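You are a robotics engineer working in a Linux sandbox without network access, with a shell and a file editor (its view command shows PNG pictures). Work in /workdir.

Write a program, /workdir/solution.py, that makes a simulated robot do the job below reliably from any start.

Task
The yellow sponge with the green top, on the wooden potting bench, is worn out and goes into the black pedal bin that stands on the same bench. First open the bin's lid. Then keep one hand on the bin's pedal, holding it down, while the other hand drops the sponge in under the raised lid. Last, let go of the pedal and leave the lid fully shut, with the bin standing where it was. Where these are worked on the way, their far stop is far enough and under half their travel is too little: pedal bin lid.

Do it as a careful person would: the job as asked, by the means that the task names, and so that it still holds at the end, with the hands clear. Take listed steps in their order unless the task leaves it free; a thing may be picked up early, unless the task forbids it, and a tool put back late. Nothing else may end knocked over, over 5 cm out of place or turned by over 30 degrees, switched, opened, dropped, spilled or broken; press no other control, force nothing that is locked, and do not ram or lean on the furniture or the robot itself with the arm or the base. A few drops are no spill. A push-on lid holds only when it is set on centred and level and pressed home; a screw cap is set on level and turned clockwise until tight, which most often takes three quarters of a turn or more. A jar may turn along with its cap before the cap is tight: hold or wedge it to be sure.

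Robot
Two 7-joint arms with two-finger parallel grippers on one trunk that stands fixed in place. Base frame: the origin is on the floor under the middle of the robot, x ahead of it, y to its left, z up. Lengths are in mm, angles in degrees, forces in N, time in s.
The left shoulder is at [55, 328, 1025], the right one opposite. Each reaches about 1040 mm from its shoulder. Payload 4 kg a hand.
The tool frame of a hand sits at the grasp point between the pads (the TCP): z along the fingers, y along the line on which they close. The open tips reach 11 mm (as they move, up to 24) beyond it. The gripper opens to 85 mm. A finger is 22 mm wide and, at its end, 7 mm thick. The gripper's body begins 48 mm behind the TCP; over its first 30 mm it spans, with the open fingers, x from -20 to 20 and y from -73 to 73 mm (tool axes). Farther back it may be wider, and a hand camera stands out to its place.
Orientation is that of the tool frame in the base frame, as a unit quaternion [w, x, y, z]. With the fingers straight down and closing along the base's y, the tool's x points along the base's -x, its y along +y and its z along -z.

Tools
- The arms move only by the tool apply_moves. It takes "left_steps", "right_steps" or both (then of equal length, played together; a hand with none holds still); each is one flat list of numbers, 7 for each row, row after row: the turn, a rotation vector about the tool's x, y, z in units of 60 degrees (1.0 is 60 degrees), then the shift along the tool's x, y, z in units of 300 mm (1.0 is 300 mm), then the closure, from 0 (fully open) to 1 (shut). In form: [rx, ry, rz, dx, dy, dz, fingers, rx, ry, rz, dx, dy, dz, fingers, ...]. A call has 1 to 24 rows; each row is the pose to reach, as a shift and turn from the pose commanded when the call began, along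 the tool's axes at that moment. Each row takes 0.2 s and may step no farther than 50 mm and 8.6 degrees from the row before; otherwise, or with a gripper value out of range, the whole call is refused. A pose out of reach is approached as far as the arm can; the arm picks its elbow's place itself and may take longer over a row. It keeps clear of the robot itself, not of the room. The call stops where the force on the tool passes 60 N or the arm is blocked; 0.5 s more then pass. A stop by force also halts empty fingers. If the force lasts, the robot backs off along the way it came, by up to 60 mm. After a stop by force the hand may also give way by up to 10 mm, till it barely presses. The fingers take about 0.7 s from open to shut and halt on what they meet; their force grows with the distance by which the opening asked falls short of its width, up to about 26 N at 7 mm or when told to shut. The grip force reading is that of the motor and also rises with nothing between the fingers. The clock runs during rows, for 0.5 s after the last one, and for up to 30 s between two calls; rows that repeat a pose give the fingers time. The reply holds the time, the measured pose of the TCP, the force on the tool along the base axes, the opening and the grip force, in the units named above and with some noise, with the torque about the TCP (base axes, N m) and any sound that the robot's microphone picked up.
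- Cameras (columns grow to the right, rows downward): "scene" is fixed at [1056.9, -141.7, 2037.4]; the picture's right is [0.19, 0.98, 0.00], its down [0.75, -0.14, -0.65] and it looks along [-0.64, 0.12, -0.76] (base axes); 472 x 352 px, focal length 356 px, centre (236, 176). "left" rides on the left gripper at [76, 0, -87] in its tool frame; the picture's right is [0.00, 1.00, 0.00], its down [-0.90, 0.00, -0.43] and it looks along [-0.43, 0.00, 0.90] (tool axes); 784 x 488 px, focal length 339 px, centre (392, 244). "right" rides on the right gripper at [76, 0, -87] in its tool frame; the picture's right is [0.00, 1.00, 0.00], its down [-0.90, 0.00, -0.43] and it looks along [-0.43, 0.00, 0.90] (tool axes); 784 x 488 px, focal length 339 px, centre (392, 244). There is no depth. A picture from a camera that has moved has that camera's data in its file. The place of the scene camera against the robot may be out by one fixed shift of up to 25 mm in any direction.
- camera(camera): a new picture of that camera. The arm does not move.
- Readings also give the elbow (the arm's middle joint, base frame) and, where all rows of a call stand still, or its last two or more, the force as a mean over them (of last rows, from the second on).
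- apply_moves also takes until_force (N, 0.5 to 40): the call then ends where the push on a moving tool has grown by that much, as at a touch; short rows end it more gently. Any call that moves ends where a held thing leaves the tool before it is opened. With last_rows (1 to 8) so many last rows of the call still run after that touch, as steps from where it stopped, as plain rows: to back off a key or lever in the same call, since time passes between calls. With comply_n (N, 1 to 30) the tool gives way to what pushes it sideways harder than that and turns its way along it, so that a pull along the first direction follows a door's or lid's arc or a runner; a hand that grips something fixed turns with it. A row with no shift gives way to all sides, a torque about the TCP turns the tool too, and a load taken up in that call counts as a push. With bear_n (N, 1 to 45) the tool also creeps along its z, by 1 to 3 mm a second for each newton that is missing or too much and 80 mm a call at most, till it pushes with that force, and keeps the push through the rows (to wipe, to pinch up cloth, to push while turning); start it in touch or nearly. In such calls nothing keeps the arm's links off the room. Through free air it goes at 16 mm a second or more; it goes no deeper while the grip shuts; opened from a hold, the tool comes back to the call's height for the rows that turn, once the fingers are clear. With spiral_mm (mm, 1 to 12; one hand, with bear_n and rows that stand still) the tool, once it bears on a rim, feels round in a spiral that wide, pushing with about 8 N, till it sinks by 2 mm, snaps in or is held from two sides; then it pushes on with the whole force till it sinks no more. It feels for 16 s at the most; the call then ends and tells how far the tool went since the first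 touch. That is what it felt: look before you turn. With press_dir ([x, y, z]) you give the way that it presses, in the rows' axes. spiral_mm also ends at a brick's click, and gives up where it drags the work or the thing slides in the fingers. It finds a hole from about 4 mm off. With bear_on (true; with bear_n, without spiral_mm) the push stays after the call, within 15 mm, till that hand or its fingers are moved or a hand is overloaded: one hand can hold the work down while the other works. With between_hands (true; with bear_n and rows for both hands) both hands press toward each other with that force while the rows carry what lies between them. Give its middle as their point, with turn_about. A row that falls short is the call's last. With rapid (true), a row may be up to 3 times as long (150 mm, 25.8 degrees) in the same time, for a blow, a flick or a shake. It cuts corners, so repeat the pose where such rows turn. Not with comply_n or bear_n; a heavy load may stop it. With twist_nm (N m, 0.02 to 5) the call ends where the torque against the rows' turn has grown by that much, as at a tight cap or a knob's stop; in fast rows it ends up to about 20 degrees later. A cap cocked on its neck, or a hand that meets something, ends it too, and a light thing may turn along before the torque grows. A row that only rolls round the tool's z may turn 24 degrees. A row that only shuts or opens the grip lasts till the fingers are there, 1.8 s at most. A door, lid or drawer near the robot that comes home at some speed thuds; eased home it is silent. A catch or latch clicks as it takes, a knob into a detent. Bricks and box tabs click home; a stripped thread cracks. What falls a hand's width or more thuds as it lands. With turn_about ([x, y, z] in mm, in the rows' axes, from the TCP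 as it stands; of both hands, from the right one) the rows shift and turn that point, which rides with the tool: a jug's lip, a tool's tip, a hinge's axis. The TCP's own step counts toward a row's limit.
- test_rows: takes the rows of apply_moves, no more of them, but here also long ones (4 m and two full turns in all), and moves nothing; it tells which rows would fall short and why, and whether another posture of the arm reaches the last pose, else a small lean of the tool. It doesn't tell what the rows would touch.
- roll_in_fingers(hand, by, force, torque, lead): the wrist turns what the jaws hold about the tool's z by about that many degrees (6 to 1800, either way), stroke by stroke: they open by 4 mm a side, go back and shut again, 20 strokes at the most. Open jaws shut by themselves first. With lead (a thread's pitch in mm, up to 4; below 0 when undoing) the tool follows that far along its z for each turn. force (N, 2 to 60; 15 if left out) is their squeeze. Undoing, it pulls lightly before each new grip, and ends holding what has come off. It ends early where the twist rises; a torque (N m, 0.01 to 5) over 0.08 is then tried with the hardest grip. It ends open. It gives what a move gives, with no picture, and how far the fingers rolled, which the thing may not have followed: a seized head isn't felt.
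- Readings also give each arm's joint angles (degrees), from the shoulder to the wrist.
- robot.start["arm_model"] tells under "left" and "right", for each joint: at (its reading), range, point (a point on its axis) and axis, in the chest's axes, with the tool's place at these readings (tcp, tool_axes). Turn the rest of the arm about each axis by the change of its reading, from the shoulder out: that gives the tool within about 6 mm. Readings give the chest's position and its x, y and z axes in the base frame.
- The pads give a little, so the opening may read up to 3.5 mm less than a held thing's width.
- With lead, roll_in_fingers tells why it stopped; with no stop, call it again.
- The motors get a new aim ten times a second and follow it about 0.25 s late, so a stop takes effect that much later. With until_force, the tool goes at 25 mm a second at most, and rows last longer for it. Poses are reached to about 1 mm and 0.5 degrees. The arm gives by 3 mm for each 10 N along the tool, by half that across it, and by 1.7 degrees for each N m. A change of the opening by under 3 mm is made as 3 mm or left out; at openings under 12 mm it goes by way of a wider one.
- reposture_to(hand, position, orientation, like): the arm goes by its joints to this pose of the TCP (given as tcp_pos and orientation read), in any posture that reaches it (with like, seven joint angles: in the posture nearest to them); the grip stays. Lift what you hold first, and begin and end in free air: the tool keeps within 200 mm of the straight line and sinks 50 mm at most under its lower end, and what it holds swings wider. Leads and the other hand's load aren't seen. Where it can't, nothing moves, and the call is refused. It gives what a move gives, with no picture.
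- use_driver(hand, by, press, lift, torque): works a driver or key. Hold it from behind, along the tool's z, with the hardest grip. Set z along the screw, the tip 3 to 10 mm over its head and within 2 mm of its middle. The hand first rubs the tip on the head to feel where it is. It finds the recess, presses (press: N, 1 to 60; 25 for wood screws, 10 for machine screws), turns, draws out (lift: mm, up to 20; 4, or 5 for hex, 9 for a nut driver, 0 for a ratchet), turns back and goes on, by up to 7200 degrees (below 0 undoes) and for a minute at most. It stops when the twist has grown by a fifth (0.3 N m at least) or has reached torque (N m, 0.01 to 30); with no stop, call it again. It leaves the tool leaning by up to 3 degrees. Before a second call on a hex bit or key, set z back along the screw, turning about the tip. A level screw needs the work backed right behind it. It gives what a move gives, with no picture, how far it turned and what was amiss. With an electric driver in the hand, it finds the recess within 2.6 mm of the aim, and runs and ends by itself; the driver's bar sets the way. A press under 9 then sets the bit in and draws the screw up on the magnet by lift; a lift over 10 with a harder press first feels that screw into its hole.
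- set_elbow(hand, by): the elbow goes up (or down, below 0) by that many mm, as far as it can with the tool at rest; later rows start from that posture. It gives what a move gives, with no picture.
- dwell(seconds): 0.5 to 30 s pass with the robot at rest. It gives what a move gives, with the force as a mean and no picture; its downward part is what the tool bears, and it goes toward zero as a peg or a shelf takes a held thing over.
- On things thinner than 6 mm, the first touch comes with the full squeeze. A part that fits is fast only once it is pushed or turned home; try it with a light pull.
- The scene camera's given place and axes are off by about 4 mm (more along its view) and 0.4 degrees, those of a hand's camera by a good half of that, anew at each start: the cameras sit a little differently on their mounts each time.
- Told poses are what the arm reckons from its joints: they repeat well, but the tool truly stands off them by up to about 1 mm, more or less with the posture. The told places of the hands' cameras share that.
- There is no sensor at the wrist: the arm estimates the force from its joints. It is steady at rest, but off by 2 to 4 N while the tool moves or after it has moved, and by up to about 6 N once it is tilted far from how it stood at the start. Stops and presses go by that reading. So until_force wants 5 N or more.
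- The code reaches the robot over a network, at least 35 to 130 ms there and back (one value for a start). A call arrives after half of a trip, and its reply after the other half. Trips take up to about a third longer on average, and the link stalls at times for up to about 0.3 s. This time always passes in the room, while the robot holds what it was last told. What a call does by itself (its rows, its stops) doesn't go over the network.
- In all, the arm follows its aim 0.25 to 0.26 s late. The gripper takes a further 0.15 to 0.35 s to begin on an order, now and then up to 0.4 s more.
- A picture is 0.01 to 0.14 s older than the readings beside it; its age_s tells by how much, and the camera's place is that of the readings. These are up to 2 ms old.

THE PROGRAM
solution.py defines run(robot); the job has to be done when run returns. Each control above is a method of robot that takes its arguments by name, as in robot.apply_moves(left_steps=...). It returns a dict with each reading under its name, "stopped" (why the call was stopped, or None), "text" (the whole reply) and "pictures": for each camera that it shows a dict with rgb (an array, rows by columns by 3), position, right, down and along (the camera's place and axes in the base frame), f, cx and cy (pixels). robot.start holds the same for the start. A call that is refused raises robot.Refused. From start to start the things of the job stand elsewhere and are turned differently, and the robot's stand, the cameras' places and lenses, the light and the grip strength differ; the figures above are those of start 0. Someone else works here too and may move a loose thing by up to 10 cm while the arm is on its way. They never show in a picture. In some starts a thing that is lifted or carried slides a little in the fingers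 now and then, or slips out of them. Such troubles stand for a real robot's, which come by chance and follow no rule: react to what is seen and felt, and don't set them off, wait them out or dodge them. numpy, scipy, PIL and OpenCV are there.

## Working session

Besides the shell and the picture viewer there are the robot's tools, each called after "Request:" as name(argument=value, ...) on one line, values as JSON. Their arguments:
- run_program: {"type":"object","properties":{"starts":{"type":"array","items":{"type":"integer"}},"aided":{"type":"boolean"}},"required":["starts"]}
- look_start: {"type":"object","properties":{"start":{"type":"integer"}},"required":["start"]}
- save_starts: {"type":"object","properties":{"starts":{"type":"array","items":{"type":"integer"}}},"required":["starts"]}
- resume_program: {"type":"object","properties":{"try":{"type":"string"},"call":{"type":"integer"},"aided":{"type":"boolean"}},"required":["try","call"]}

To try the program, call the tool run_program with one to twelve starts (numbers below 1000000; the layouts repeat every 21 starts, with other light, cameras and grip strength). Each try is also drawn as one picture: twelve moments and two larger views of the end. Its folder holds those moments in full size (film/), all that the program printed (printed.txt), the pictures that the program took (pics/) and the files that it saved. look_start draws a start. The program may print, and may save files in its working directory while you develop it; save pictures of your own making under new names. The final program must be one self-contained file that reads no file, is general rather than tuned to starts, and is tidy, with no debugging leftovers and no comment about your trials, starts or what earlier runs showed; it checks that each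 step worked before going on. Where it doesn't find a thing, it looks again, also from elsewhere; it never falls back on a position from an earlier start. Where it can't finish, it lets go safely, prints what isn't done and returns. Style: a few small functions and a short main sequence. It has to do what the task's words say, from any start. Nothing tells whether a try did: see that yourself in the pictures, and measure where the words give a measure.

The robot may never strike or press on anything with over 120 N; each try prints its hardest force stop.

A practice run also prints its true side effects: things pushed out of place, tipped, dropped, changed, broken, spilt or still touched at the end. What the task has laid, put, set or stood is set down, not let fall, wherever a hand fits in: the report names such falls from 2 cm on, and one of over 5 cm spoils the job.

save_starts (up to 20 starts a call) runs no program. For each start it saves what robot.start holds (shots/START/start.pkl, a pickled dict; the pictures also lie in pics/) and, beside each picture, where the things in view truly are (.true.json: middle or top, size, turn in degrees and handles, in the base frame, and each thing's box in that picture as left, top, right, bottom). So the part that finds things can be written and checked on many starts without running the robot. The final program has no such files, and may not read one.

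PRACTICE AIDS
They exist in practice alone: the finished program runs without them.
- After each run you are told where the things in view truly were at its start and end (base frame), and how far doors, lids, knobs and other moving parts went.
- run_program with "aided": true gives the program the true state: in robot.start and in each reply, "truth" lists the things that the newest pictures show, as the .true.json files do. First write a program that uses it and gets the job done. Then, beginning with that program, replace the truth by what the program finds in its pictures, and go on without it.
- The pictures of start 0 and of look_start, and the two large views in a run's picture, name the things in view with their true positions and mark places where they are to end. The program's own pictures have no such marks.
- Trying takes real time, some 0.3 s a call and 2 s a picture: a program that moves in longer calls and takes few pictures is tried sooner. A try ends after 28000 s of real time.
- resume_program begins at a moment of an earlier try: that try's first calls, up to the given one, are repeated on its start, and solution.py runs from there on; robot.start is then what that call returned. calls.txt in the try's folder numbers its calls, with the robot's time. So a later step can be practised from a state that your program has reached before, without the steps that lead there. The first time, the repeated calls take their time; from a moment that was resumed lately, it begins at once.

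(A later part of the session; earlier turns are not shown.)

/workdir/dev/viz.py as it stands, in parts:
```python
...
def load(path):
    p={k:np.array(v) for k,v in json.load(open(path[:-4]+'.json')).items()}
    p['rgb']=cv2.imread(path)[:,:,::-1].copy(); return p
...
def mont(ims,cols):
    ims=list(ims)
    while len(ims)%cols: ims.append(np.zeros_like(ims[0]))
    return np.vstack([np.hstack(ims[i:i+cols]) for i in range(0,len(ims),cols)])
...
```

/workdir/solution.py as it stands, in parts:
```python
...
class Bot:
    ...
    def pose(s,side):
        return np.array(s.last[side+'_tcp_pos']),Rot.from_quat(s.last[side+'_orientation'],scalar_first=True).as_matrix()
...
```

View /workdir/pics/o.png

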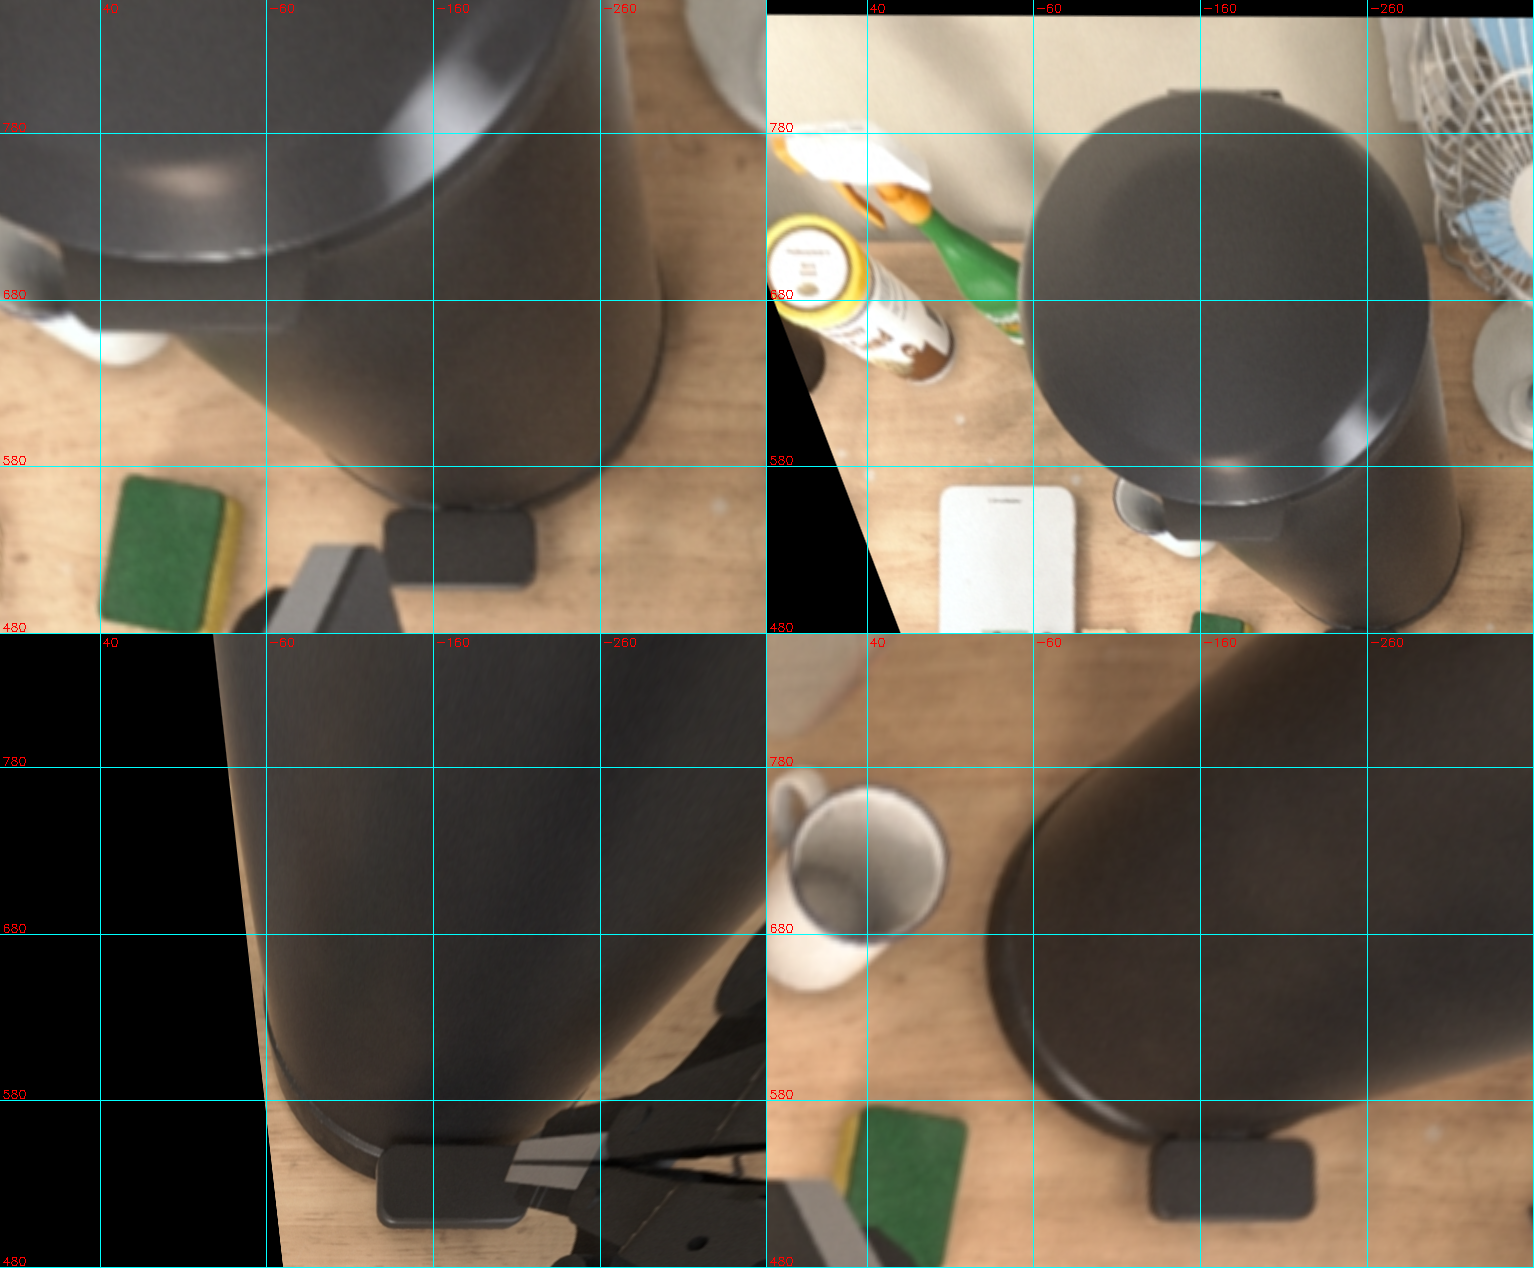

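```bash
cd /workdir
cat > dev/p_0.py <<'E'
"""Throw the worn sponge into the pedal bin: one hand holds the pedal, the other drops the sponge.

Lengths are in mm and in the base frame; angles are in radians unless a name says otherwise.
"""
from collections import namedtuple
from itertools import product

import cv2
import numpy as np
from scipy.optimize import minimize
from scipy.spatial.transform import Rotation

UP = np.array([0.0, 0.0, 1.0])
SIDES = ("left", "right")
RNG = np.random.default_rng(0)

# Sizes of the things. The bin's own axes: x towards its pedal, z up from the middle of its foot.
BENCH_TOP = 880.0
BIN_RADIUS, BIN_RIM = 127.0, 345.0
LID_RADIUS, LID_HINGE = 131.0, np.array([-125.0, 0.0, 349.0])
LID_RAISED = np.radians(68)
PEDAL_SPOT, PEDAL_TRAVEL = np.array([152.0, 0.0, 44.0]), 29.0
SPONGE_SIZE = (90.0, 60.0, 32.0)

# The hand as balls (x, y, z, radius) in the tool's axes; the fingers are added by their opening.
HAND_BALLS = [(0, 52, -62, 22), (0, -52, -62, 22), (0, 42, -88, 22), (0, -42, -88, 22),
              (0, 0, -90, 40), (0, 0, -135, 44), (0, 0, -185, 44), (0, 0, -245, 46),
              (80, 0, -98, 23), (-33, 0, -102, 28), (56, 28, -160, 25), (56, -28, -160, 25)]
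OPEN_WIDTH, SHUT_TIP = 85.0, 23.0

Pose = namedtuple("Pose", "pos rot")


class Trouble(Exception):
    """A step did not work out."""


# ---------------------------------------------------------------- geometry

def unit(v):
    return np.asarray(v, float) / np.linalg.norm(v, axis=-1, keepdims=True)


def turn(axis, angle):
    return Rotation.from_rotvec(unit(axis) * angle).as_matrix()


def upright(x, y, heading, z=BENCH_TOP):
    """The pose of a thing that stands level."""
    return Pose(np.array([x, y, z], float), turn(UP, heading))


def to_base(pose, points):
    return np.asarray(points, float) @ pose.rot.T + pose.pos


def to_local(pose, points):
    return (points - pose.pos) @ pose.rot


def lid_pose(bin_, angle):
    """The middle of the lid's underside, with the lid opened by that angle."""
    rot = bin_.rot @ turn([0, -1, 0], angle)
    return Pose(to_base(bin_, LID_HINGE) - rot[:, 0] * LID_HINGE[0], rot)


def leaning(towards, tilt, roll):
    """Tool axes: fingers down, rolled about the vertical, then the wrist leant towards a side."""
    return turn(np.cross(UP, towards), tilt) @ turn(UP, roll) @ np.diag([1.0, -1.0, -1.0])


def backed_off(pose, distance):
    return Pose(pose.pos - distance * pose.rot[..., 2], pose.rot)


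def raised(pose, height):
    return Pose(pose.pos + height * UP, pose.rot)

E
cat > dev/p_1.py <<'E'

# ---------------------------------------------------------------- arms

class Arm:
    """One arm: its kinematics, for many postures at once, and its shape as balls."""

    def __init__(self, start, side):
        model = start["arm_model"][side]
        chest = Pose(np.array(start["chest position"]), np.array(start["chest axes"]).T)
        self.side = side
        self.zero = np.radians(model["at"])
        self.low, self.high = np.radians(model["range"]).T
        self.points = to_base(chest, model["point"])
        self.axes = unit(np.array(model["axis"]) @ chest.rot.T)
        tool_rot = Rotation.from_matrix(chest.rot @ np.array(model["tool_axes"]).T).as_matrix()
        self.tool = Pose(to_base(chest, model["tcp"]), tool_rot)

    def forward(self, q):
        """Tool poses, joint places and joint axes for rows of joint angles."""
        rot, shift = np.tile(np.eye(3), (len(q), 1, 1)), np.zeros((len(q), 3))
        points, axes = [], []
        for point, axis, angle in zip(self.points, self.axes, (q - self.zero).T):
            points.append(rot @ point + shift)
            axes.append(rot @ axis)
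            rot = rot @ Rotation.from_rotvec(np.outer(angle, axis)).as_matrix()
            shift = points[-1] - rot @ point
        tool = Pose(rot @ self.tool.pos + shift, rot @ self.tool.rot)
        return tool, np.stack(points, 1), np.stack(axes, 1)

    def solve(self, goal, q):
        """Joint angles near q that reach the goal poses, and which of them do."""
        for _ in range(30):
            tool, points, axes = self.forward(q)
            spin = Rotation.from_matrix(goal.rot @ tool.rot.mT).as_rotvec()
            error = np.hstack([(goal.pos - tool.pos) / 300, spin])
            jacobian = np.concatenate([np.cross(axes, tool.pos[:, None] - points) / 300, axes], 2)
            damped = jacobian.mT @ jacobian + 1e-3 * np.eye(6)
            step = (jacobian @ np.linalg.solve(damped, error[..., None]))[..., 0]
            step /= np.maximum(1, np.abs(step).max(1, keepdims=True) / 0.4)
            q = np.clip(q + step, self.low + 0.12, self.high - 0.12)
        return q, np.abs(error).max(1) < 3e-3

    def balls(self, q, width, laden=False):
        """Middles (postures x balls x 3) and radii of balls that hold the arm, fingertips first."""
        tool, points, _ = self.forward(q)
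        tip = SHUT_TIP - 12 * (width / OPEN_WIDTH) ** 2
        hand = [(0, s * (width / 2 + out), z, r) for out, z, r in ((2, tip - 11, 11), (8, -22, 14))
                for s in (1, -1)]
        hand += [(x, y, 8, 23) for x in (-26, 26) for y in (-12, 12)] * laden
        hand = np.array(hand + HAND_BALLS)
        middles = [tool.pos[:, None] + hand[:, :3] @ tool.rot.mT]
        for a, b, count in ((1, 3, 7), (3, 5, 5)):
            share = np.linspace(0, 1, count + 1)[1:, None]
            middles.append(points[:, a, None] * (1 - share) + points[:, b, None] * share)
        return np.hstack(middles), np.r_[hand[:, 3], [55] * 6, 66, [50] * 4, 58]


def gap_to_bin(points, bin_, lid_angles):
    """Distances of points from the bin's wall, its lid and the lid's tab."""
    p = to_local(bin_, points)
    off_wall = np.hypot(p[..., 0], p[..., 1]) - (BIN_RADIUS - 6)
    gap = np.hypot(off_wall, np.maximum(p[..., 2] - BIN_RIM + 6, 0)) - 8
    for angle in lid_angles:
        p = to_local(lid_pose(bin_, angle), points)
        off_disc = np.maximum(np.hypot(p[..., 0], p[..., 1]) - (LID_RADIUS - 16), 0)
        disc = np.hypot(off_disc, np.maximum(np.abs(p[..., 2] - 15) - 6, 0)) - 18
        tab = np.linalg.norm(p - np.clip(p, [130, -35, 0], [151, 35, 4]), axis=-1)
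        gap = np.minimum(gap, np.minimum(disc, tab))
    return gap


def gap_to_room(points, bin_):
    """Distances of points from the bench, the mast, the sides and the back of the work space.

    The work space ends a little behind the bin; until that is found, it ends at the hands.
    """
    x, y, z = np.moveaxis(points, -1, 0)
    mast = np.hypot(np.hypot(x + 30, y), np.maximum(z - 1500, 0)) - 35
    head = np.linalg.norm(points - [-30, 0, 1545], axis=-1) - 120
    if bin_ is None:
        back = np.maximum(400 - x, z - BENCH_TOP - 470)
    else:
        back = np.linalg.norm(bin_.pos[:2]) + 130 - points[..., :2] @ unit(bin_.pos[:2])
    return [z - BENCH_TOP, np.minimum(mast, head), y + 480, 680 - y, x + 200, back]


def clearance(arm, width, other, bin_=None, lid_angles=(0,), laden=False):
    """A function that gives, for postures of the arm, each ball's gap to each obstacle."""
    def gaps(q):
        middles, radii = arm.balls(q, width, laden)
        found = gap_to_room(middles, bin_)
        found.append((np.linalg.norm(middles[:, :, None] - other[0], axis=-1) - other[1]).min(-1))
        if bin_ is not None:
            found.append(gap_to_bin(middles, bin_, lid_angles))
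        found = np.stack(found, -1) - radii[:, None]
        found[:, :2, 0] = np.inf  # the fingertips are meant to come near the bench
        return found.reshape(len(q), -1)
    return gaps


def best_postures(arm, now, gaps, options):
    """Of options (cost, poses passed one after the other), the one with most room to spare.

    Gives its cost, its poses and a posture for each of them.
    """
    options = list(options)
    options *= max(4, 1200 // len(options))
    middle, spread = np.radians([[0, 20, 0, 90, 0, 40, 0], [60, 20, 70, 30, 110, 60, 170]])
    q = middle + spread * RNG.uniform(-1, 1, (len(options), 7))
    q[:len(options) // 4] = now
    cost = np.array([option[0] for option in options], float)
    postures = []
    for poses in zip(*(option[1] for option in options)):
        before = q if postures else now
        q, reached = arm.solve(Pose(*map(np.array, zip(*poses))), q)
        gap = gaps(q)
        to_limit = np.minimum(q - arm.low, arm.high - q)
        cost += np.exp((25 - np.maximum(gap, 0)) / 15).sum(1) + np.exp(2 - to_limit / 0.12).sum(1)
        cost += (0.6 if postures else 0.1) * ((q - before) ** 2).sum(1)
        cost[~reached | (gap.min(1) < 2)] = np.inf
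        postures.append(q)
    best = np.argmin(cost)
    return cost[best], options[best][1], [q[best] for q in postures]


def plan_route(arm, start, goal, gaps):
    """Postures that lead from start to goal, in straight joint moves that keep clear."""
    allowed = np.minimum(25, gaps(np.array([start, goal])).min(0) - 3)

    def is_free(a, b):
        count = int(np.abs(b - a).max() / 0.03) + 2
        return all((gaps(np.linspace(a, b, n)) > allowed).all() for n in (6, count))

    if is_free(start, goal):
        return [start, goal]
    for spread in (0.15, 0.3, 0.5, 0.8):
        share = RNG.uniform(0, 1, (500, 1)) + RNG.normal(0, spread, (500, 7))
        vias = start + np.clip(share, 0, 1) * (goal - start) + RNG.normal(0, spread, (500, 7))
        vias = np.clip(vias, arm.low + 0.12, arm.high - 0.12)
        vias = vias[(gaps(vias) > allowed).all(1)]
        length = np.linalg.norm(vias - start, axis=1) + np.linalg.norm(vias - goal, axis=1)
        vias = vias[np.argsort(length)]
        firsts = [via for via in vias if is_free(start, via)]
        lasts = [via for via in vias if is_free(via, goal)]
        for via in firsts:
            if any(np.array_equal(via, last) for last in lasts):
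                return [start, via, goal]
        for first, last in product(firsts[:12], lasts[:12]):
            if is_free(first, last):
                return [start, first, last, goal]
    raise Trouble(f"no clear way for the {arm.side} arm")

E
cat > dev/t_plan.py <<'E'
import sys,pickle,json,time
exec(open('dev/p_0.py').read()+open('dev/p_1.py').read())
np.set_printoptions(precision=0,suppress=True,linewidth=200)
def truth(i):
    T={}
    for c in ['scene','left','right']:
        for t in json.load(open(f'shots/{i}/pics/000_{c}.true.json'))['things']: T.setdefault(t['name'],t)
    b=T['pedal bin']; s=T['sponge']; c=np.array(s['corners'])[:,:2]; e=[c[1]-c[0],c[2]-c[1]]; e=max(e,key=np.linalg.norm)
    return upright(*b['centre'][:2],np.radians(b['yaw']-90)),upright(*s['centre'][:2],np.arctan2(e[1],e[0]),896),T
def around(n): return [np.array([np.cos(a),np.sin(a),0]) for a in np.arange(n)*2*np.pi/n]
def press_opts(b):
    for t,tilt,roll in product(around(16),np.radians([25,35,45]),np.arange(8)*np.pi/4):
        if t[0]<0.1: continue
        rot=b.rot@leaning(t,tilt,roll); touch=backed_off(Pose(to_base(b,PEDAL_SPOT)+5*UP,rot),SHUT_TIP)
        yield 6*tilt**2,[backed_off(touch,110),raised(touch,-PEDAL_TRAVEL)]
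def grasp_opts(s):
    for pitch,side,roll in product(np.radians([0,15,-15,30,-30,45,-45]),np.radians([0,12,-12,24,-24]),(0,np.pi)):
        rot=s.rot@turn([1,0,0],side)@leaning([1,0,0],pitch,roll); g=Pose(s.pos+4*UP,rot)
        yield 8*pitch**2+40*side**2,[backed_off(g,130),g]
def drop_opts(b):
    for t,tilt,roll in product(around(12),np.radians([20,35,50]),np.arange(8)*np.pi/4):
        rot=b.rot@leaning(t,tilt,roll); g=Pose(to_base(b,[15,0,BIN_RIM+5]),rot)
        yield 3*tilt**2,[backed_off(g,120),g]
if __name__=='__main__':
  for i in range(21):
    st=pickle.load(open(f'shots/{i}/start.pkl','rb')); A={s:Arm(st,s) for s in SIDES}; b,sp,T=truth(i)
    sv=np.radians([0,-13,0,63,0,86,0])
    def bl(s,q,w=85): m,r=A[s].balls(q[None],w); return m[0],r
    t0=time.time()
    for S,P in [SIDES,SIDES[::-1]]:
        g=clearance(A[S],85,bl(P,sv),b); cg,_,qg=best_postures(A[S],sv,g,grasp_opts(sp))
        g2=clearance(A[P],0,bl(S,sv),b); cp,_,qp=best_postures(A[P],sv,g2,press_opts(b))
        g3=clearance(A[S],85,bl(P,qp[-1],0),b,[LID_RAISED],True); cd,_,qd=best_postures(A[S],qg[0],g3,drop_opts(b))
        g4=clearance(A[S],85,bl(P,qp[-1],0),b,[LID_RAISED]); c4,_,q4=best_postures(A[S],sv,g4,grasp_opts(sp))
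        print(i,S,'grasp %.0f press %.0f drop %.0f lategrasp %.0f'%(cg,cp,cd,c4),'gaps',np.array([g(qg[-1][None]).min(),g2(qp[-1][None]).min(),g3(qd[-1][None]).min(),g4(q4[-1][None]).min()]),np.degrees(qp[-1]),np.degrees(qd[-1]))
  print(time.time()-t0)
E
python3 dev/t_plan.py
```

```text
0 left grasp 10 press 12 drop 14 lategrasp 10 gaps [16. 16. 10. 16.] [ 15.  35.  22.  96. -63.  43. -43.] [45. 32. -2. 49. 39. 65. 37.]
0 right grasp 11 press inf drop 7 lategrasp 12 gaps [  19. -347.   28.   19.] [ 21. 112.  14.   9.  27. 110. 148.] [ 15.  29. -17.  46.   7.  71.  18.]
1 left grasp 6 press 10 drop 9 lategrasp 6 gaps [17. 18. 18. 17.] [ 43.  21.   8. 120.  61.  19.  88.] [ 26.  34.  -0.  46. -29.  59.  24.]
1 right grasp 7 press 9 drop 4 lategrasp 15 gaps [16. 18. 42. 16.] [ 42.  43. -28.  84.  64.  57.  81.] [ 36.  24.  20.  53.   4.  71. -21.]
2 left grasp 3 press 10 drop 10 lategrasp 3 gaps [28. 18. 18. 28.] [ 38.  25.   7. 113.  52.  19. 101.] [ 20.  45. -18.  27. -12.  66.  17.]
2 right grasp 4 press 9 drop 5 lategrasp 19 gaps [27. 18. 36.  5.] [ 67.  44.  23.  78.  18.  39. 115.] [ 19.  31.  13.  41. -19.  76.  35.]
3 left grasp 7 press 12 drop 10 lategrasp inf gaps [ 17.  16.  18. -77.] [46. 46.  4. 71. 35. 67. 30.] [ 38.  35. -30.  47.  42.  57. -18.]
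3 right grasp 7 press 9 drop 6 lategrasp 40 gaps [17. 18. 24.  3.] [ 26.  48.  11.  67. -48.  63. -85.] [43. 21. 24. 59. 19. 81. 67.]
4 left grasp 3 press 10 drop 9 lategrasp 6 gaps [27. 18. 18. 17.] [ 18.  27. -28. 115.  68.  47.  87.] [ 26.  40. -14.  37. -13.  59.  13.]
4 right grasp 3 press 9 drop 4 lategrasp 15 gaps [27. 18. 42. 13.] [62. 45.  3. 74. 38. 49. 97.] [ 23.  21.   5.  57.  10.  69. -20.]
5 left grasp 3 press 10 drop 10 lategrasp 3 gaps [28. 18. 18. 28.] [ 25.  33. -21. 102.  62.  50.  95.] [ 21.  45. -16.  27. -14.  66.  18.]
5 right grasp 3 press 9 drop 5 lategrasp 18 gaps [27. 18. 36.  6.] [ 41.  46. -25.  77.  61.  55.  89.] [12. 31. -4. 41. -7. 74. 30.]
6 left grasp 5 press 10 drop 10 lategrasp 6 gaps [27. 18. 18. 17.] [ 12.  28. -36. 115.  71.  51.  85.] [ 27.  40. -14.  37. -13.  59.  13.]
6 right grasp 5 press 9 drop 4 lategrasp 19 gaps [27. 18. 42.  7.] [ 38.  54. -49.  73.  77.  73.  80.] [ 32.  21.  20.  58.   2.  69. -15.]
7 left grasp 3 press 12 drop 5 lategrasp 20 gaps [27. 16. 36.  6.] [67. 57. 29. 51. 11. 69. 51.] [ 18.  27. -18.  49.   1.  71.  -3.]
7 right grasp 8 press 9 drop 11 lategrasp inf gaps [  16.   18.   18. -201.] [ 10.  34.  10.  97. -53.  51. -73.] [ 35.  29. -27.  57.  60.  80. -88.]
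8 left grasp 6 press 18 drop 15 lategrasp 6 gaps [17.  6. 10. 17.] [ 26.  41.  48.  88. -60.  61. -47.] [ 46.  40. -13.  36.  50.  75.  34.]
8 right grasp 9 press inf drop 6 lategrasp 9 gaps [  14. -311.   24.   14.] [  6. 119.  34.   9.  61. 110. 168.] [ 29.  23.  23.  55. -22.  71. -97.]
9 left grasp 4 press 10 drop inf lategrasp 4 gaps [27. 18. -7. 27.] [ 18.  26. -14. 113.  65.  37.  99.] [  25.   73.   31.    9.  -54.  110. -168.]
9 right grasp 5 press 9 drop 4 lategrasp 23 gaps [17. 18. 42. 12.] [ 46.  59. -35.  53.  67.  70.  94.] [20. 26. 15. 49. -2. 71. -9.]
10 left grasp 3 press 10 drop 10 lategrasp 3 gaps [28. 18. 18. 28.] [ 33.  28. -15. 109.  60.  47.  90.] [ 13.  38. -36.  45.   1.  56.  11.]
10 right grasp 5 press 9 drop 4 lategrasp 10 gaps [17. 18. 42. 22.] [ 41.  44. -30.  84.  65.  58.  81.] [ 36.  24.  19.  53.   4.  71. -21.]
11 left grasp 5 press 9 drop 10 lategrasp 6 gaps [27. 18. 18. 27.] [ 39.  24.  -5. 114.  62.  29.  84.] [  9.  33. -28.  52. -12.  55.  20.]
11 right grasp 6 press 9 drop 4 lategrasp 19 gaps [17. 18. 36.  8.] [ 37.  39. -30.  93.  67.  53.  79.] [18. 25. -5. 51. -3. 70. 23.]
12 left grasp 3 press 10 drop 10 lategrasp 3 gaps [27. 18. 18. 27.] [ 39.  25.   9. 113.  51.  18. 102.] [ 20.  45. -19.  27. -12.  66.  17.]
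12 right grasp 5 press 9 drop 5 lategrasp 28 gaps [17. 18. 36.  5.] [ 39.  46. -28.  77.  63.  56.  88.] [ 15.  31.   5.  41. -13.  75.  33.]
13 left grasp 4 press 12 drop 5 lategrasp inf gaps [ 27.  16.  36. -23.] [ 44.  47. -18.  72.  52.  70.  27.] [36. 32.  1. 39. -7. 75. -5.]
13 right grasp 4 press 9 drop 6 lategrasp inf gaps [ 27.  18.  24. -77.] [ -0.  36. -21.  95. -31.  36. -97.] [42. 23. 11. 54. 21. 79. 73.]
14 left grasp 3 press 9 drop 10 lategrasp 3 gaps [27. 18. 18. 27.] [ 35.  25.  -8. 114.  63.  33.  78.] [ 14.  42. -32.  36.  -7.  65.  22.]
14 right grasp 8 press 9 drop 4 lategrasp 24 gaps [17. 18. 36.  5.] [ 65.  36.  16.  92.  31.  31. 110.] [ 30.  23.  22.  56. -15.  69.  27.]
15 left grasp 3 press 10 drop 5 lategrasp 3 gaps [28. 18. 36. 28.] [ 27.  57. -52.  70.  70.  46. 133.] [ -6.  18. -15.  63.  18.  68.  -9.]
15 right grasp 10 press 9 drop inf lategrasp inf gaps [  14.   18. -179. -117.] [ 24.  29.  -9. 106.  53.  50.  67.] [ 32.  86.  36.   9. -40. 110. 116.]
16 left grasp 3 press 10 drop 10 lategrasp 4 gaps [27. 18. 18. 27.] [ 32.  25.  -1. 113.  59.  22.  95.] [ 23.  44.  -7.  27. -22.  67.  20.]
16 right grasp 3 press 9 drop 5 lategrasp 25 gaps [28. 18. 36.  2.] [ 40.  46. -27.  77.  62.  56.  89.] [ 16.  31.   6.  41. -14.  75.  33.]
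17 left grasp 3 press 11 drop 12 lategrasp 18 gaps [28. 18. 18.  9.] [ 57.  60.  60.  63. -14.  80.  65.] [ 48.  46. -30.  26.  38.  63.  -4.]
17 right grasp 3 press 9 drop 6 lategrasp 6 gaps [28. 18. 24. 27.] [  20.   63.  -30.   41.   -7.   68. -107.] [45. 15. 37. 68. 19. 79. 66.]
18 left grasp 5 press 9 drop 10 lategrasp 5 gaps [27. 18. 18. 27.] [ 35.  23.  -8. 117.  64.  34.  75.] [ 21.  44. -22.  30. -15.  68.  25.]
18 right grasp 5 press 9 drop 4 lategrasp 13 gaps [27. 18. 42. 26.] [ 22.  60. -73.  88.  94.  79.  82.] [ 45.  25.  37.  54.   0.  73. -26.]
19 left grasp 3 press 10 drop inf lategrasp 3 gaps [  27.   18. -216.   27.] [ 22.  27.   5. 108.  52.  26. 118.] [ 35.  90.  18.   9.  -7. 110. 133.]
19 right grasp 3 press 10 drop 5 lategrasp 32 gaps [28. 18. 42.  6.] [ 40.  62. -41.  47.  65.  58. 100.] [ 8. 34.  4. 35.  1. 76. -5.]
20 left grasp 3 press 10 drop 10 lategrasp 3 gaps [28. 18. 18. 28.] [ 21.  26. -15. 112.  68.  27.  89.] [ 21.  45. -12.  27. -18.  66.  19.]
20 right grasp 6 press 9 drop 5 lategrasp 43 gaps [16. 18. 36.  5.] [ 44.  44. -18.  77.  55.  52.  92.] [  9.  32. -12.  40.  -1.  74.  28.]
2.3103606700897217
```

```bash
cd /workdir; grep -n "dict_keys" runs/005_start4/printed.txt; sed -n 6,30p runs/005_start4/printed.txt | grep -v "^right_\|^left_"
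cat > dev/p_2.py <<'E'

# ---------------------------------------------------------------- moving

class Hand:
    """One hand of the robot, with the readings that both hands share."""

    def __init__(self, robot, readings, side):
        self.robot, self.readings, self.side = robot, readings, side
        self.arm = Arm(robot.start, side)
        self.closure = 0.0

    def read(self, name):
        return np.array(self.readings[f"{self.side}_{name}"])

    @property
    def pose(self):
        return Pose(self.read("tcp_pos"),
                    Rotation.from_quat(np.roll(self.read("orientation"), -1)).as_matrix())

    @property
    def posture(self):
        return np.radians(self.read("joint angles"))

    def shape(self, postures=None):
        """The balls that the arm fills now, or in the given postures."""
        postures = [self.posture] if postures is None else postures
        middles, radii = self.arm.balls(np.array(postures), self.read("width"))
        return np.vstack(middles), np.tile(radii, len(postures))

    def command(self, control, **arguments):
        """Works a control and tells why it stopped early, if it did."""
        reply = getattr(self.robot, control)(**arguments)
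        self.readings.update(reply)
        return reply["stopped"]

    def play(self, rows, **limits):
        steps = [float(x) for row in rows for x in (*row, self.closure)]
        return self.command("apply_moves", **{f"{self.side}_steps": steps}, **limits)

    def glide(self, goal, step=25, **limits):
        """Moves the tool straight to a pose nearby."""
        now = self.pose
        shift = to_local(now, goal.pos)
        spin = Rotation.from_matrix(now.rot.T @ goal.rot).as_rotvec(degrees=True)
        count = min(24, int(max(np.linalg.norm(shift) / step, np.linalg.norm(spin) / 5)) + 1)
        shares = np.linspace(0, 1, count + 1)[1:, None]
        return self.play(shares * np.r_[spin / 60, shift / 300], **limits)

    def grip(self, width):
        self.closure = 1 - width / OPEN_WIDTH
        self.play(np.zeros((3, 6)))

    def travel(self, goal, gaps):
        """Goes to a posture along a route that keeps clear."""
        route = plan_route(self.arm, self.posture, goal, gaps)
        print(self.side, 'route', np.degrees(route).round().tolist())
        for a, b in zip(route, route[1:]):
            for q in np.linspace(a, b, int(np.abs(b - a).max() / 0.7) + 2)[1:]:
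                tool = self.arm.forward(q[None])[0]
                quaternion = np.roll(Rotation.from_matrix(tool.rot[0]).as_quat(), 1)
                stopped = self.command("reposture_to", hand=self.side, position=tool.pos[0].tolist(),
                                       orientation=quaternion.tolist(), like=np.degrees(q).tolist())
                dev = np.linalg.norm(self.arm.forward(q[None])[1][0,3]-self.read('elbow'))
                if dev > 10: print('elbow off', dev, np.degrees(q).round(), self.read('joint angles'))
                if stopped:
                    raise Trouble(stopped)

    def look(self):
        return self.robot.camera(camera=self.side)["pictures"][self.side]

E
cat > dev/p_4.py <<'E'

# ---------------------------------------------------------------- the poses to choose from

def directions(count):
    return [turn(UP, angle)[:, 0] for angle in np.arange(count) * 2 * np.pi / count]


def lookout(hand):
    """High over the bench's edge, with the camera on top and looking down."""
    pos = np.array([420, 335 if hand.side == "left" else -335, BENCH_TOP + 540])
    goal = Pose(pos, leaning([-1, 0, 0], np.pi / 4, 0))
    return hand.arm.solve(goal, np.radians([[0, -10, 0, 65, 0, 85, 0]]))[0][0]


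def grasp_options(sponge):
    for pitch, sideways, roll in product(np.radians([0, 15, -15, 30, -30, 45, -45]),
                                         np.radians([0, 12, -12, 24, -24]), (0, np.pi)):
        rot = sponge.rot @ turn([1, 0, 0], sideways) @ leaning([1, 0, 0], pitch, roll)
        grasp = Pose(sponge.pos + 4 * UP, rot)
        yield 8 * pitch ** 2 + 40 * sideways ** 2, [backed_off(grasp, 130), grasp]


def press_options(bin_):
    for towards, tilt, roll in product(directions(16), np.radians([25, 35, 45]), np.arange(8)):
        if towards[0] > 0.1:
            rot = bin_.rot @ leaning(towards, tilt, roll * np.pi / 4)
            touch = backed_off(Pose(to_base(bin_, PEDAL_SPOT) + 5 * UP, rot), SHUT_TIP)
            yield 6 * tilt ** 2, [backed_off(touch, 110), raised(touch, -PEDAL_TRAVEL)]


def wait_options(bin_, spot, rot):
    """Beside the bin's rim, as nearly as may be over the spot where the sponge lay."""
    for towards, away, height, tilt in product(directions(24), (220, 260, 300, 350), (30, 90), (0.4, 0.9)):
        pos = bin_.pos + away * towards + (BIN_RIM + height) * UP
        back = unit(rot[1] - pos * [1, 1, 0])
        yield (np.linalg.norm((pos - spot)[:2]) / 40) ** 2, [Pose(pos, leaning(back, tilt, np.arctan2(-back[1], -back[0])))]


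def drop_options(bin_):
    for towards, (tilt, off, height), roll in product(
            directions(16), [(20, 10, 0), (35, 10, 5), (50, 15, 10), (65, 25, 30), (75, 35, 45)], (-2, -1, 0, 1, 2)):
        rot = bin_.rot @ leaning(towards, np.radians(tilt), np.arctan2(-towards[1], -towards[0]) + roll * np.pi / 4)
        drop = Pose(to_base(bin_, off * towards + [5, 0, BIN_RIM + height]), rot)
        yield 4 * np.radians(tilt) ** 2, [raised(backed_off(drop, 60), 60), drop]

E
cat > dev/p_aided.py <<'E'

def truth_of(reply):
    T={t['name']:t for t in reply['truth']}
    b=T.get('pedal bin'); s=T.get('sponge')
    if b: b=upright(*b['centre'][:2],np.radians(b['yaw']-90))
    if s:
        c=np.array(s['corners'])[:,:2]; e=max([c[1]-c[0],c[2]-c[1]],key=np.linalg.norm); s=upright(*s['centre'][:2],np.arctan2(e[1],e[0]),s['centre'][2])
    return b,s
def run(robot):
    import json
    readings=dict(robot.start); L,R=[Hand(robot,readings,s) for s in SIDES]
    log=[]
    def snap(c,tag):
        r=robot.camera(camera=c); p=r['pictures'][c]
        np.savez_compressed(f'v_{len(log):02d}_{tag}_{c}.npz',truth=json.dumps(r['truth']),width=float(readings[c+'_width']) if c!='scene' else -1,**{k:p[k] for k in ('rgb','position','right','down','along','f','cx','cy')}); log.append(c); return r
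    def say(tag):
        T={t['name']:t for t in readings.get('truth',[])}
        print(tag,readings['time'],'w',L.read('width'),L.read('gripper_force'),'sp',T.get('sponge',{}).get('centre'),'lid',T.get('pedal bin lid',{}).get('now'),readings['stopped'])
    for h,o in((R,L),(L,R)): h.travel(lookout(h),clearance(h.arm,85,o.shape()))
    snap('scene','survey'); b1,s1=truth_of(snap('right','survey')); b,s=truth_of(snap('left','survey')); b=b or b1; s=s or s1
    try:
        for _ in range(4):
            g=clearance(L.arm,85,R.shape(),b); c,poses,qs=best_postures(L.arm,L.posture,g,grasp_options(s))
            L.travel(qs[0],g); s2=truth_of(snap('left','pregrasp'))[1]; say('pregrasp')
            if np.linalg.norm(s2.pos-s.pos)>8: print('MOVED',s.pos,s2.pos); s=s2; continue
            L.glide(poses[1],until_force=10); say('down')
            s2=truth_of(snap('left','grasp'))[1]
            if np.linalg.norm(s2.pos-s.pos)>8: print('MOVED late',s.pos,s2.pos); s=s2; L.glide(poses[0]); continue
            break
        L.grip(0); say('shut'); L.glide(poses[0]); say('lifted'); snap('left','lifted')
        R.grip(0)
        g=clearance(R.arm,0,L.shape([lookout(L)]),b); c,pp,qp=best_postures(R.arm,R.posture,g,press_options(b))
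        sweep=np.linspace(0,LID_RAISED,5)
        c,pw,qw=best_postures(L.arm,L.posture,clearance(L.arm,60,R.shape(qp),b,sweep,True),wait_options(b,s.pos,(None,np.array([55,328,0]))))
        L.travel(qw[0],clearance(L.arm,60,R.shape(),b,[0],True)); say('wait')
        R.travel(qp[0],clearance(R.arm,0,L.shape(),b)); say('prepress'); snap('right','prepress')
        R.glide(raised(pp[1],PEDAL_TRAVEL+6),until_force=10)
        R.glide(pp[1],step=3)
        for i in range(10):
            z=R.pose.pos[2]; R.glide(raised(R.pose,-3)); print('press',R.pose.pos[2]-pp[1].pos[2],R.read('contact_force'))
            if z-R.pose.pos[2]<1: break
        say('pressed'); snap('scene','open'); snap('left','open')
        g=clearance(L.arm,85,R.shape(),b,[LID_RAISED],True); c,pd,qd=best_postures(L.arm,L.posture,g,drop_options(b))
        L.travel(qd[0],g); say('above'); L.glide(pd[1]); say('in'); L.grip(85); say('dropped'); snap('left','dropped')
        L.glide(pd[0]); snap('left','after')
        L.travel(lookout(L),clearance(L.arm,85,R.shape(),b,[LID_RAISED])); snap('left','open2'); snap('scene','open2')
        R.glide(raised(R.pose,55),step=2.5); say('released'); print(readings['text'][-300:])
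        R.glide(pp[0]); R.travel(lookout(R),clearance(R.arm,0,L.shape(),b))
        snap('left','end'); snap('right','end')
    except Trouble as e:
        print('TROUBLE',e); say('trouble'); print(readings['text']); robot.dwell(seconds=2); snap('left','trouble'); snap('right','trouble'); snap('scene','trouble')
E
cat dev/p_0.py dev/p_1.py dev/p_2.py dev/p_4.py dev/p_aided.py > solution.py
```

```text
25:chest axes: [[1.0, 0.0, 0.0], [0.0, 1.0, 0.0], [0.0, 0.0, 1.0]] dict_keys([])
time: 32.3
right joints allow a turn about the tool's z of: [230.0, -120.0]
chest position: [-0.1, 0.0, 1024.8]
chest axes: [[1.0, 0.0, 0.0], [0.0, 1.0, 0.0], [0.0, 0.0, 1.0]] dict_keys([])
right [ True] [ 18.1   5.8 -19.  125.7  60.8  28.1   3.5] -> [22.1, 5.6, -14.7, 125.6, 59.8, 27.9, 4.3] [479.7, -170.3, 999.9] None 4.2
refused left [-36.1  47.2 -11.7  86.  -83.4 112.4 128.7] it found no way there; nothing moved
[20.4, 14.6, -14.0, 125.7, 79.6, 24.4, -14.0]
[514.5, -169.7, 952.3] [0.6, 1.4, -0.2] [-0.33, -0.02, -0.14] None [('pedal bin lid', -0.0), ('pedal', -0.0)]
[514.7, -169.7, 949.3] [-0.1, 1.6, 0.1] [-0.36, 0.12, -0.22] None [('pedal bin lid', -0.0), ('pedal', -0.0)]
```

Request:
run_program(starts=[1], aided=true)

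```text
start 1: the program ran to its end; ended at 95 s after 51 calls; force stops 0; side effects: none; picture: runs/007_start1/film.png
truly, at the start (base frame, mm): pedal bin lid middle [679.0, -120.0, 1243.0], turned to -0.0 degrees (shut 0.0, open 94.0); pedal middle [530.0, -120.0, 919.0], turned to -0.0 degrees (shut 0.0, open 6.0); sponge middle [561.0, 76.0, 896.0]; pedal bin middle [680.0, -120.0, 1052.0], turned -90.0 degrees; kitchen scale tare button middle [544.0, 285.0, 899.0], slid to -0.0 (shut 0.0, open 2.0); curved rim offcut middle [541.0, -356.0, 882.0], turned 0.0 degrees; torn cardboard piece middle [532.0, 219.0, 886.0], turned 0.0 degrees; kitchen scale middle [630.0, 340.0, 889.0], turned -90.0 degrees; soil scoop middle [620.0, 580.0, 901.0], turned -10.0 degrees; enamel mug middle [710.0, 120.0, 920.0], turned 30.0 degrees
truly, at the end (base frame, mm): pedal bin lid middle [679.0, -120.0, 1243.0], turned to -0.0 degrees (shut 0.0, open 94.0); pedal middle [530.0, -120.0, 919.0], turned to -0.0 degrees (shut 0.0, open 6.0); sponge middle [660.0, 52.0, 916.0]; pedal bin middle [680.0, -120.0, 1052.0], turned -90.0 degrees
truly, parts that move: pedal bin lid turns from 0 (shut) to 94 (open) degrees: -0 at the start, -0 to 68.2 on the way, -0 at the end; pedal turns from 0 (shut) to 6 (open) degrees: -0 at the start, -0 to 6.5 on the way, -0 at the end; kitchen scale tare button slides from 0 (shut) to 2 (open) mm: -0 at the start, -0 to -0 on the way, -0 at the end; small spray bottle trigger turns from 0 (shut) to 20 (open) degrees: -0 at the start, -0 to -0 on the way, -0 at the end; desk fan vanes turns from 0 (shut) to 180 (open) degrees: 0 at the start, 0 to 0 on the way, 0 at the end; desk fan speed dial turns from 0 (shut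) to 120 (open) degrees: 0 at the start, 0 to 0 on the way, 0 at the end; right potting bench drawer slides from 0 (shut) to 385 (open) mm: -0 at the start, -0 to -0 on the way, -0 at the end
right route [[117.0, -42.0, 60.0, 93.0, 37.0, 107.0, 128.0], [118.0, -33.0, 39.0, 85.0, 23.0, 110.0, 114.0], [-0.0, -13.0, 1.0, 63.0, -1.0, 86.0, 1.0]]
left route [[-109.0, -21.0, -77.0, 90.0, -21.0, 95.0, -148.0], [-70.0, -18.0, -30.0, 69.0, -2.0, 101.0, -112.0], [-0.0, -13.0, 1.0, 63.0, -1.0, 86.0, 1.0]]
left route [[-2.0, -14.0, 0.0, 63.0, -1.0, 85.0, 2.0], [23.0, 25.0, 3.0, 79.0, -8.0, 66.0, -54.0]]
pregrasp 27.9 w 85.0 0.1 sp [561.0, 76.0, 896.0] lid -0.0 None
down 33.8 w 85.0 0.1 sp [561.0, 76.0, 896.0] lid -0.0 None
shut 36.9 w 30.4 16.3 sp [564.0, 72.0, 896.0] lid -0.0 None
lifted 38.5 w 24.1 19.8 sp [547.0, 94.0, 1004.0] lid -0.0 None
left route [[23.0, 26.0, 1.0, 79.0, -7.0, 66.0, -55.0], [25.0, 3.0, -3.0, 76.0, 1.0, 50.0, -1.0]]
wait 46.0 w 24.1 19.7 sp [582.0, 64.0, 1303.0] lid -0.0 None
right route [[-0.0, -13.0, 1.0, 63.0, -0.0, 86.0, 1.0], [-0.0, -0.0, -35.0, 99.0, 29.0, 63.0, 56.0], [-10.0, 9.0, -60.0, 114.0, 49.0, 47.0, 101.0]]
prepress 55.5 w 24.1 19.6 sp [582.0, 64.0, 1303.0] lid -0.0 None
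press 2.4595029813531255 [1.4 2.2 6.8]
press 2.2595029813531937 [-0.2  1.1 13.2]
pressed 65.4 w 24.1 19.4 sp [582.0, 64.0, 1303.0] lid 68.2 None
left route [[22.0, 3.0, -5.0, 76.0, 2.0, 50.0, -2.0], [41.0, 28.0, -9.0, 37.0, 24.0, 69.0, -24.0]]
above 68.7 w 24.1 19.8 sp [630.0, -103.0, 1321.0] lid 68.2 None
in 70.4 w 24.1 19.6 sp [674.0, -120.0, 1223.0] lid 68.2 None
dropped 72.4 w 85.0 0.1 sp [666.0, -129.0, 1206.0] lid 68.2 None
left route [[42.0, 28.0, -7.0, 37.0, 23.0, 69.0, -23.0], [-0.0, -13.0, 1.0, 63.0, -1.0, 86.0, 1.0]]
released 84.3 w 85.0 0.0 sp [660.0, 52.0, 916.0] lid -0.0 None
ght_gripper_force: 19.4
right_joint angles: [0.4, 22.8, -48.3, 114.7, 68.8, 43.3, 86.6]
right_elbow: [219.0, -335.9, 1414.8]
right joints allow a turn about the tool's z of: [360.0, -90.0]
chest position: [0.0, -0.2, 1024.9]
chest axes: [[1.0, 0.0, 0.0], [0.0, 1.0, 0.0], [0.0, 0.0, 1.0]]
heard: thud
right route [[-8.0, 9.0, -58.0, 114.0, 48.0, 46.0, 103.0], [-11.0, 3.0, -42.0, 101.0, 32.0, 64.0, 79.0], [-0.0, -13.0, 1.0, 63.0, -1.0, 86.0, 1.0]]
```

```bash
cd /workdir; ls runs/007_start1 runs/007_start1/*/ | tr '\n' ' '; cat >> dev/viz.py <<'E'
def npz(f):
    d=dict(np.load(f)); d['truth']={t['name']:t for t in json.loads(str(d['truth']))}
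    for k in('f','cx','cy','width'): d[k]=float(d[k])
    return d
def sheet(files,cols=3,scale=.65,out='/workdir/pics/o.png'):
    ims=[]
    for f in files:
        im=npz(f)['rgb'][:,:,::-1] if f.endswith('npz') else cv2.imread(f)
        h=int(488*scale); w=int(784*scale); im=cv2.resize(im,(int(im.shape[1]*h/im.shape[0]),h),interpolation=cv2.INTER_AREA); o=np.zeros((h,w,3),'u1'); o[:,:im.shape[1]]=im[:,:w]
        cv2.putText(o,f.split('runs/')[-1].replace('/pics','')[-38:],(4,14),0,.45,(0,255,255),1); ims.append(o)
    cv2.imwrite(out,mont(ims,cols))
if __name__=='__main__':
    import sys; sheet(sys.argv[3:],int(sys.argv[1]),float(sys.argv[2]))
E
python3 dev/viz.py 3 .62 $(find runs/007_start1 -name "v_*" | sort | sed -n 4,12p)
```

```text
runs/007_start1: calls.txt film film.png pics printed.txt solution.py v_00_survey_scene.npz v_01_survey_right.npz v_02_survey_left.npz v_03_pregrasp_left.npz v_04_grasp_left.npz v_05_lifted_left.npz v_06_prepress_right.npz v_07_open_scene.npz v_08_open_left.npz v_09_dropped_left.npz v_10_after_left.npz v_11_open2_left.npz v_12_open2_scene.npz v_13_end_left.npz v_14_end_right.npz  runs/007_start1/film/: 00_0s.png 01_14s.png 02_20s.png 03_28s.png 04_34s.png 05_46s.png 06_52s.png 07_66s.png 08_72s.png 09_79s.png 10_84s.png 11_95s.png  runs/007_start1/pics/: 000_left.json 000_left.png 000_right.json 000_right.png 000_scene.json 000_scene.png 013_scene.json 013_scene.png 014_right.json 014_right.png 015_left.json 015_left.png 019_left.json 019_left.png 022_left.json 022_left.png 025_left.json 025_left.png 036_right.json 036_right.png 042_scene.json 042_scene.png 043_left.json 043_left.png 048_left.json 048_left.png 050_left.json 050_left.png 054_left.json 054_left.png 055_scene.json 055_scene.png 063_left.json 063_left.png 064_right.json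 064_right.png 
```

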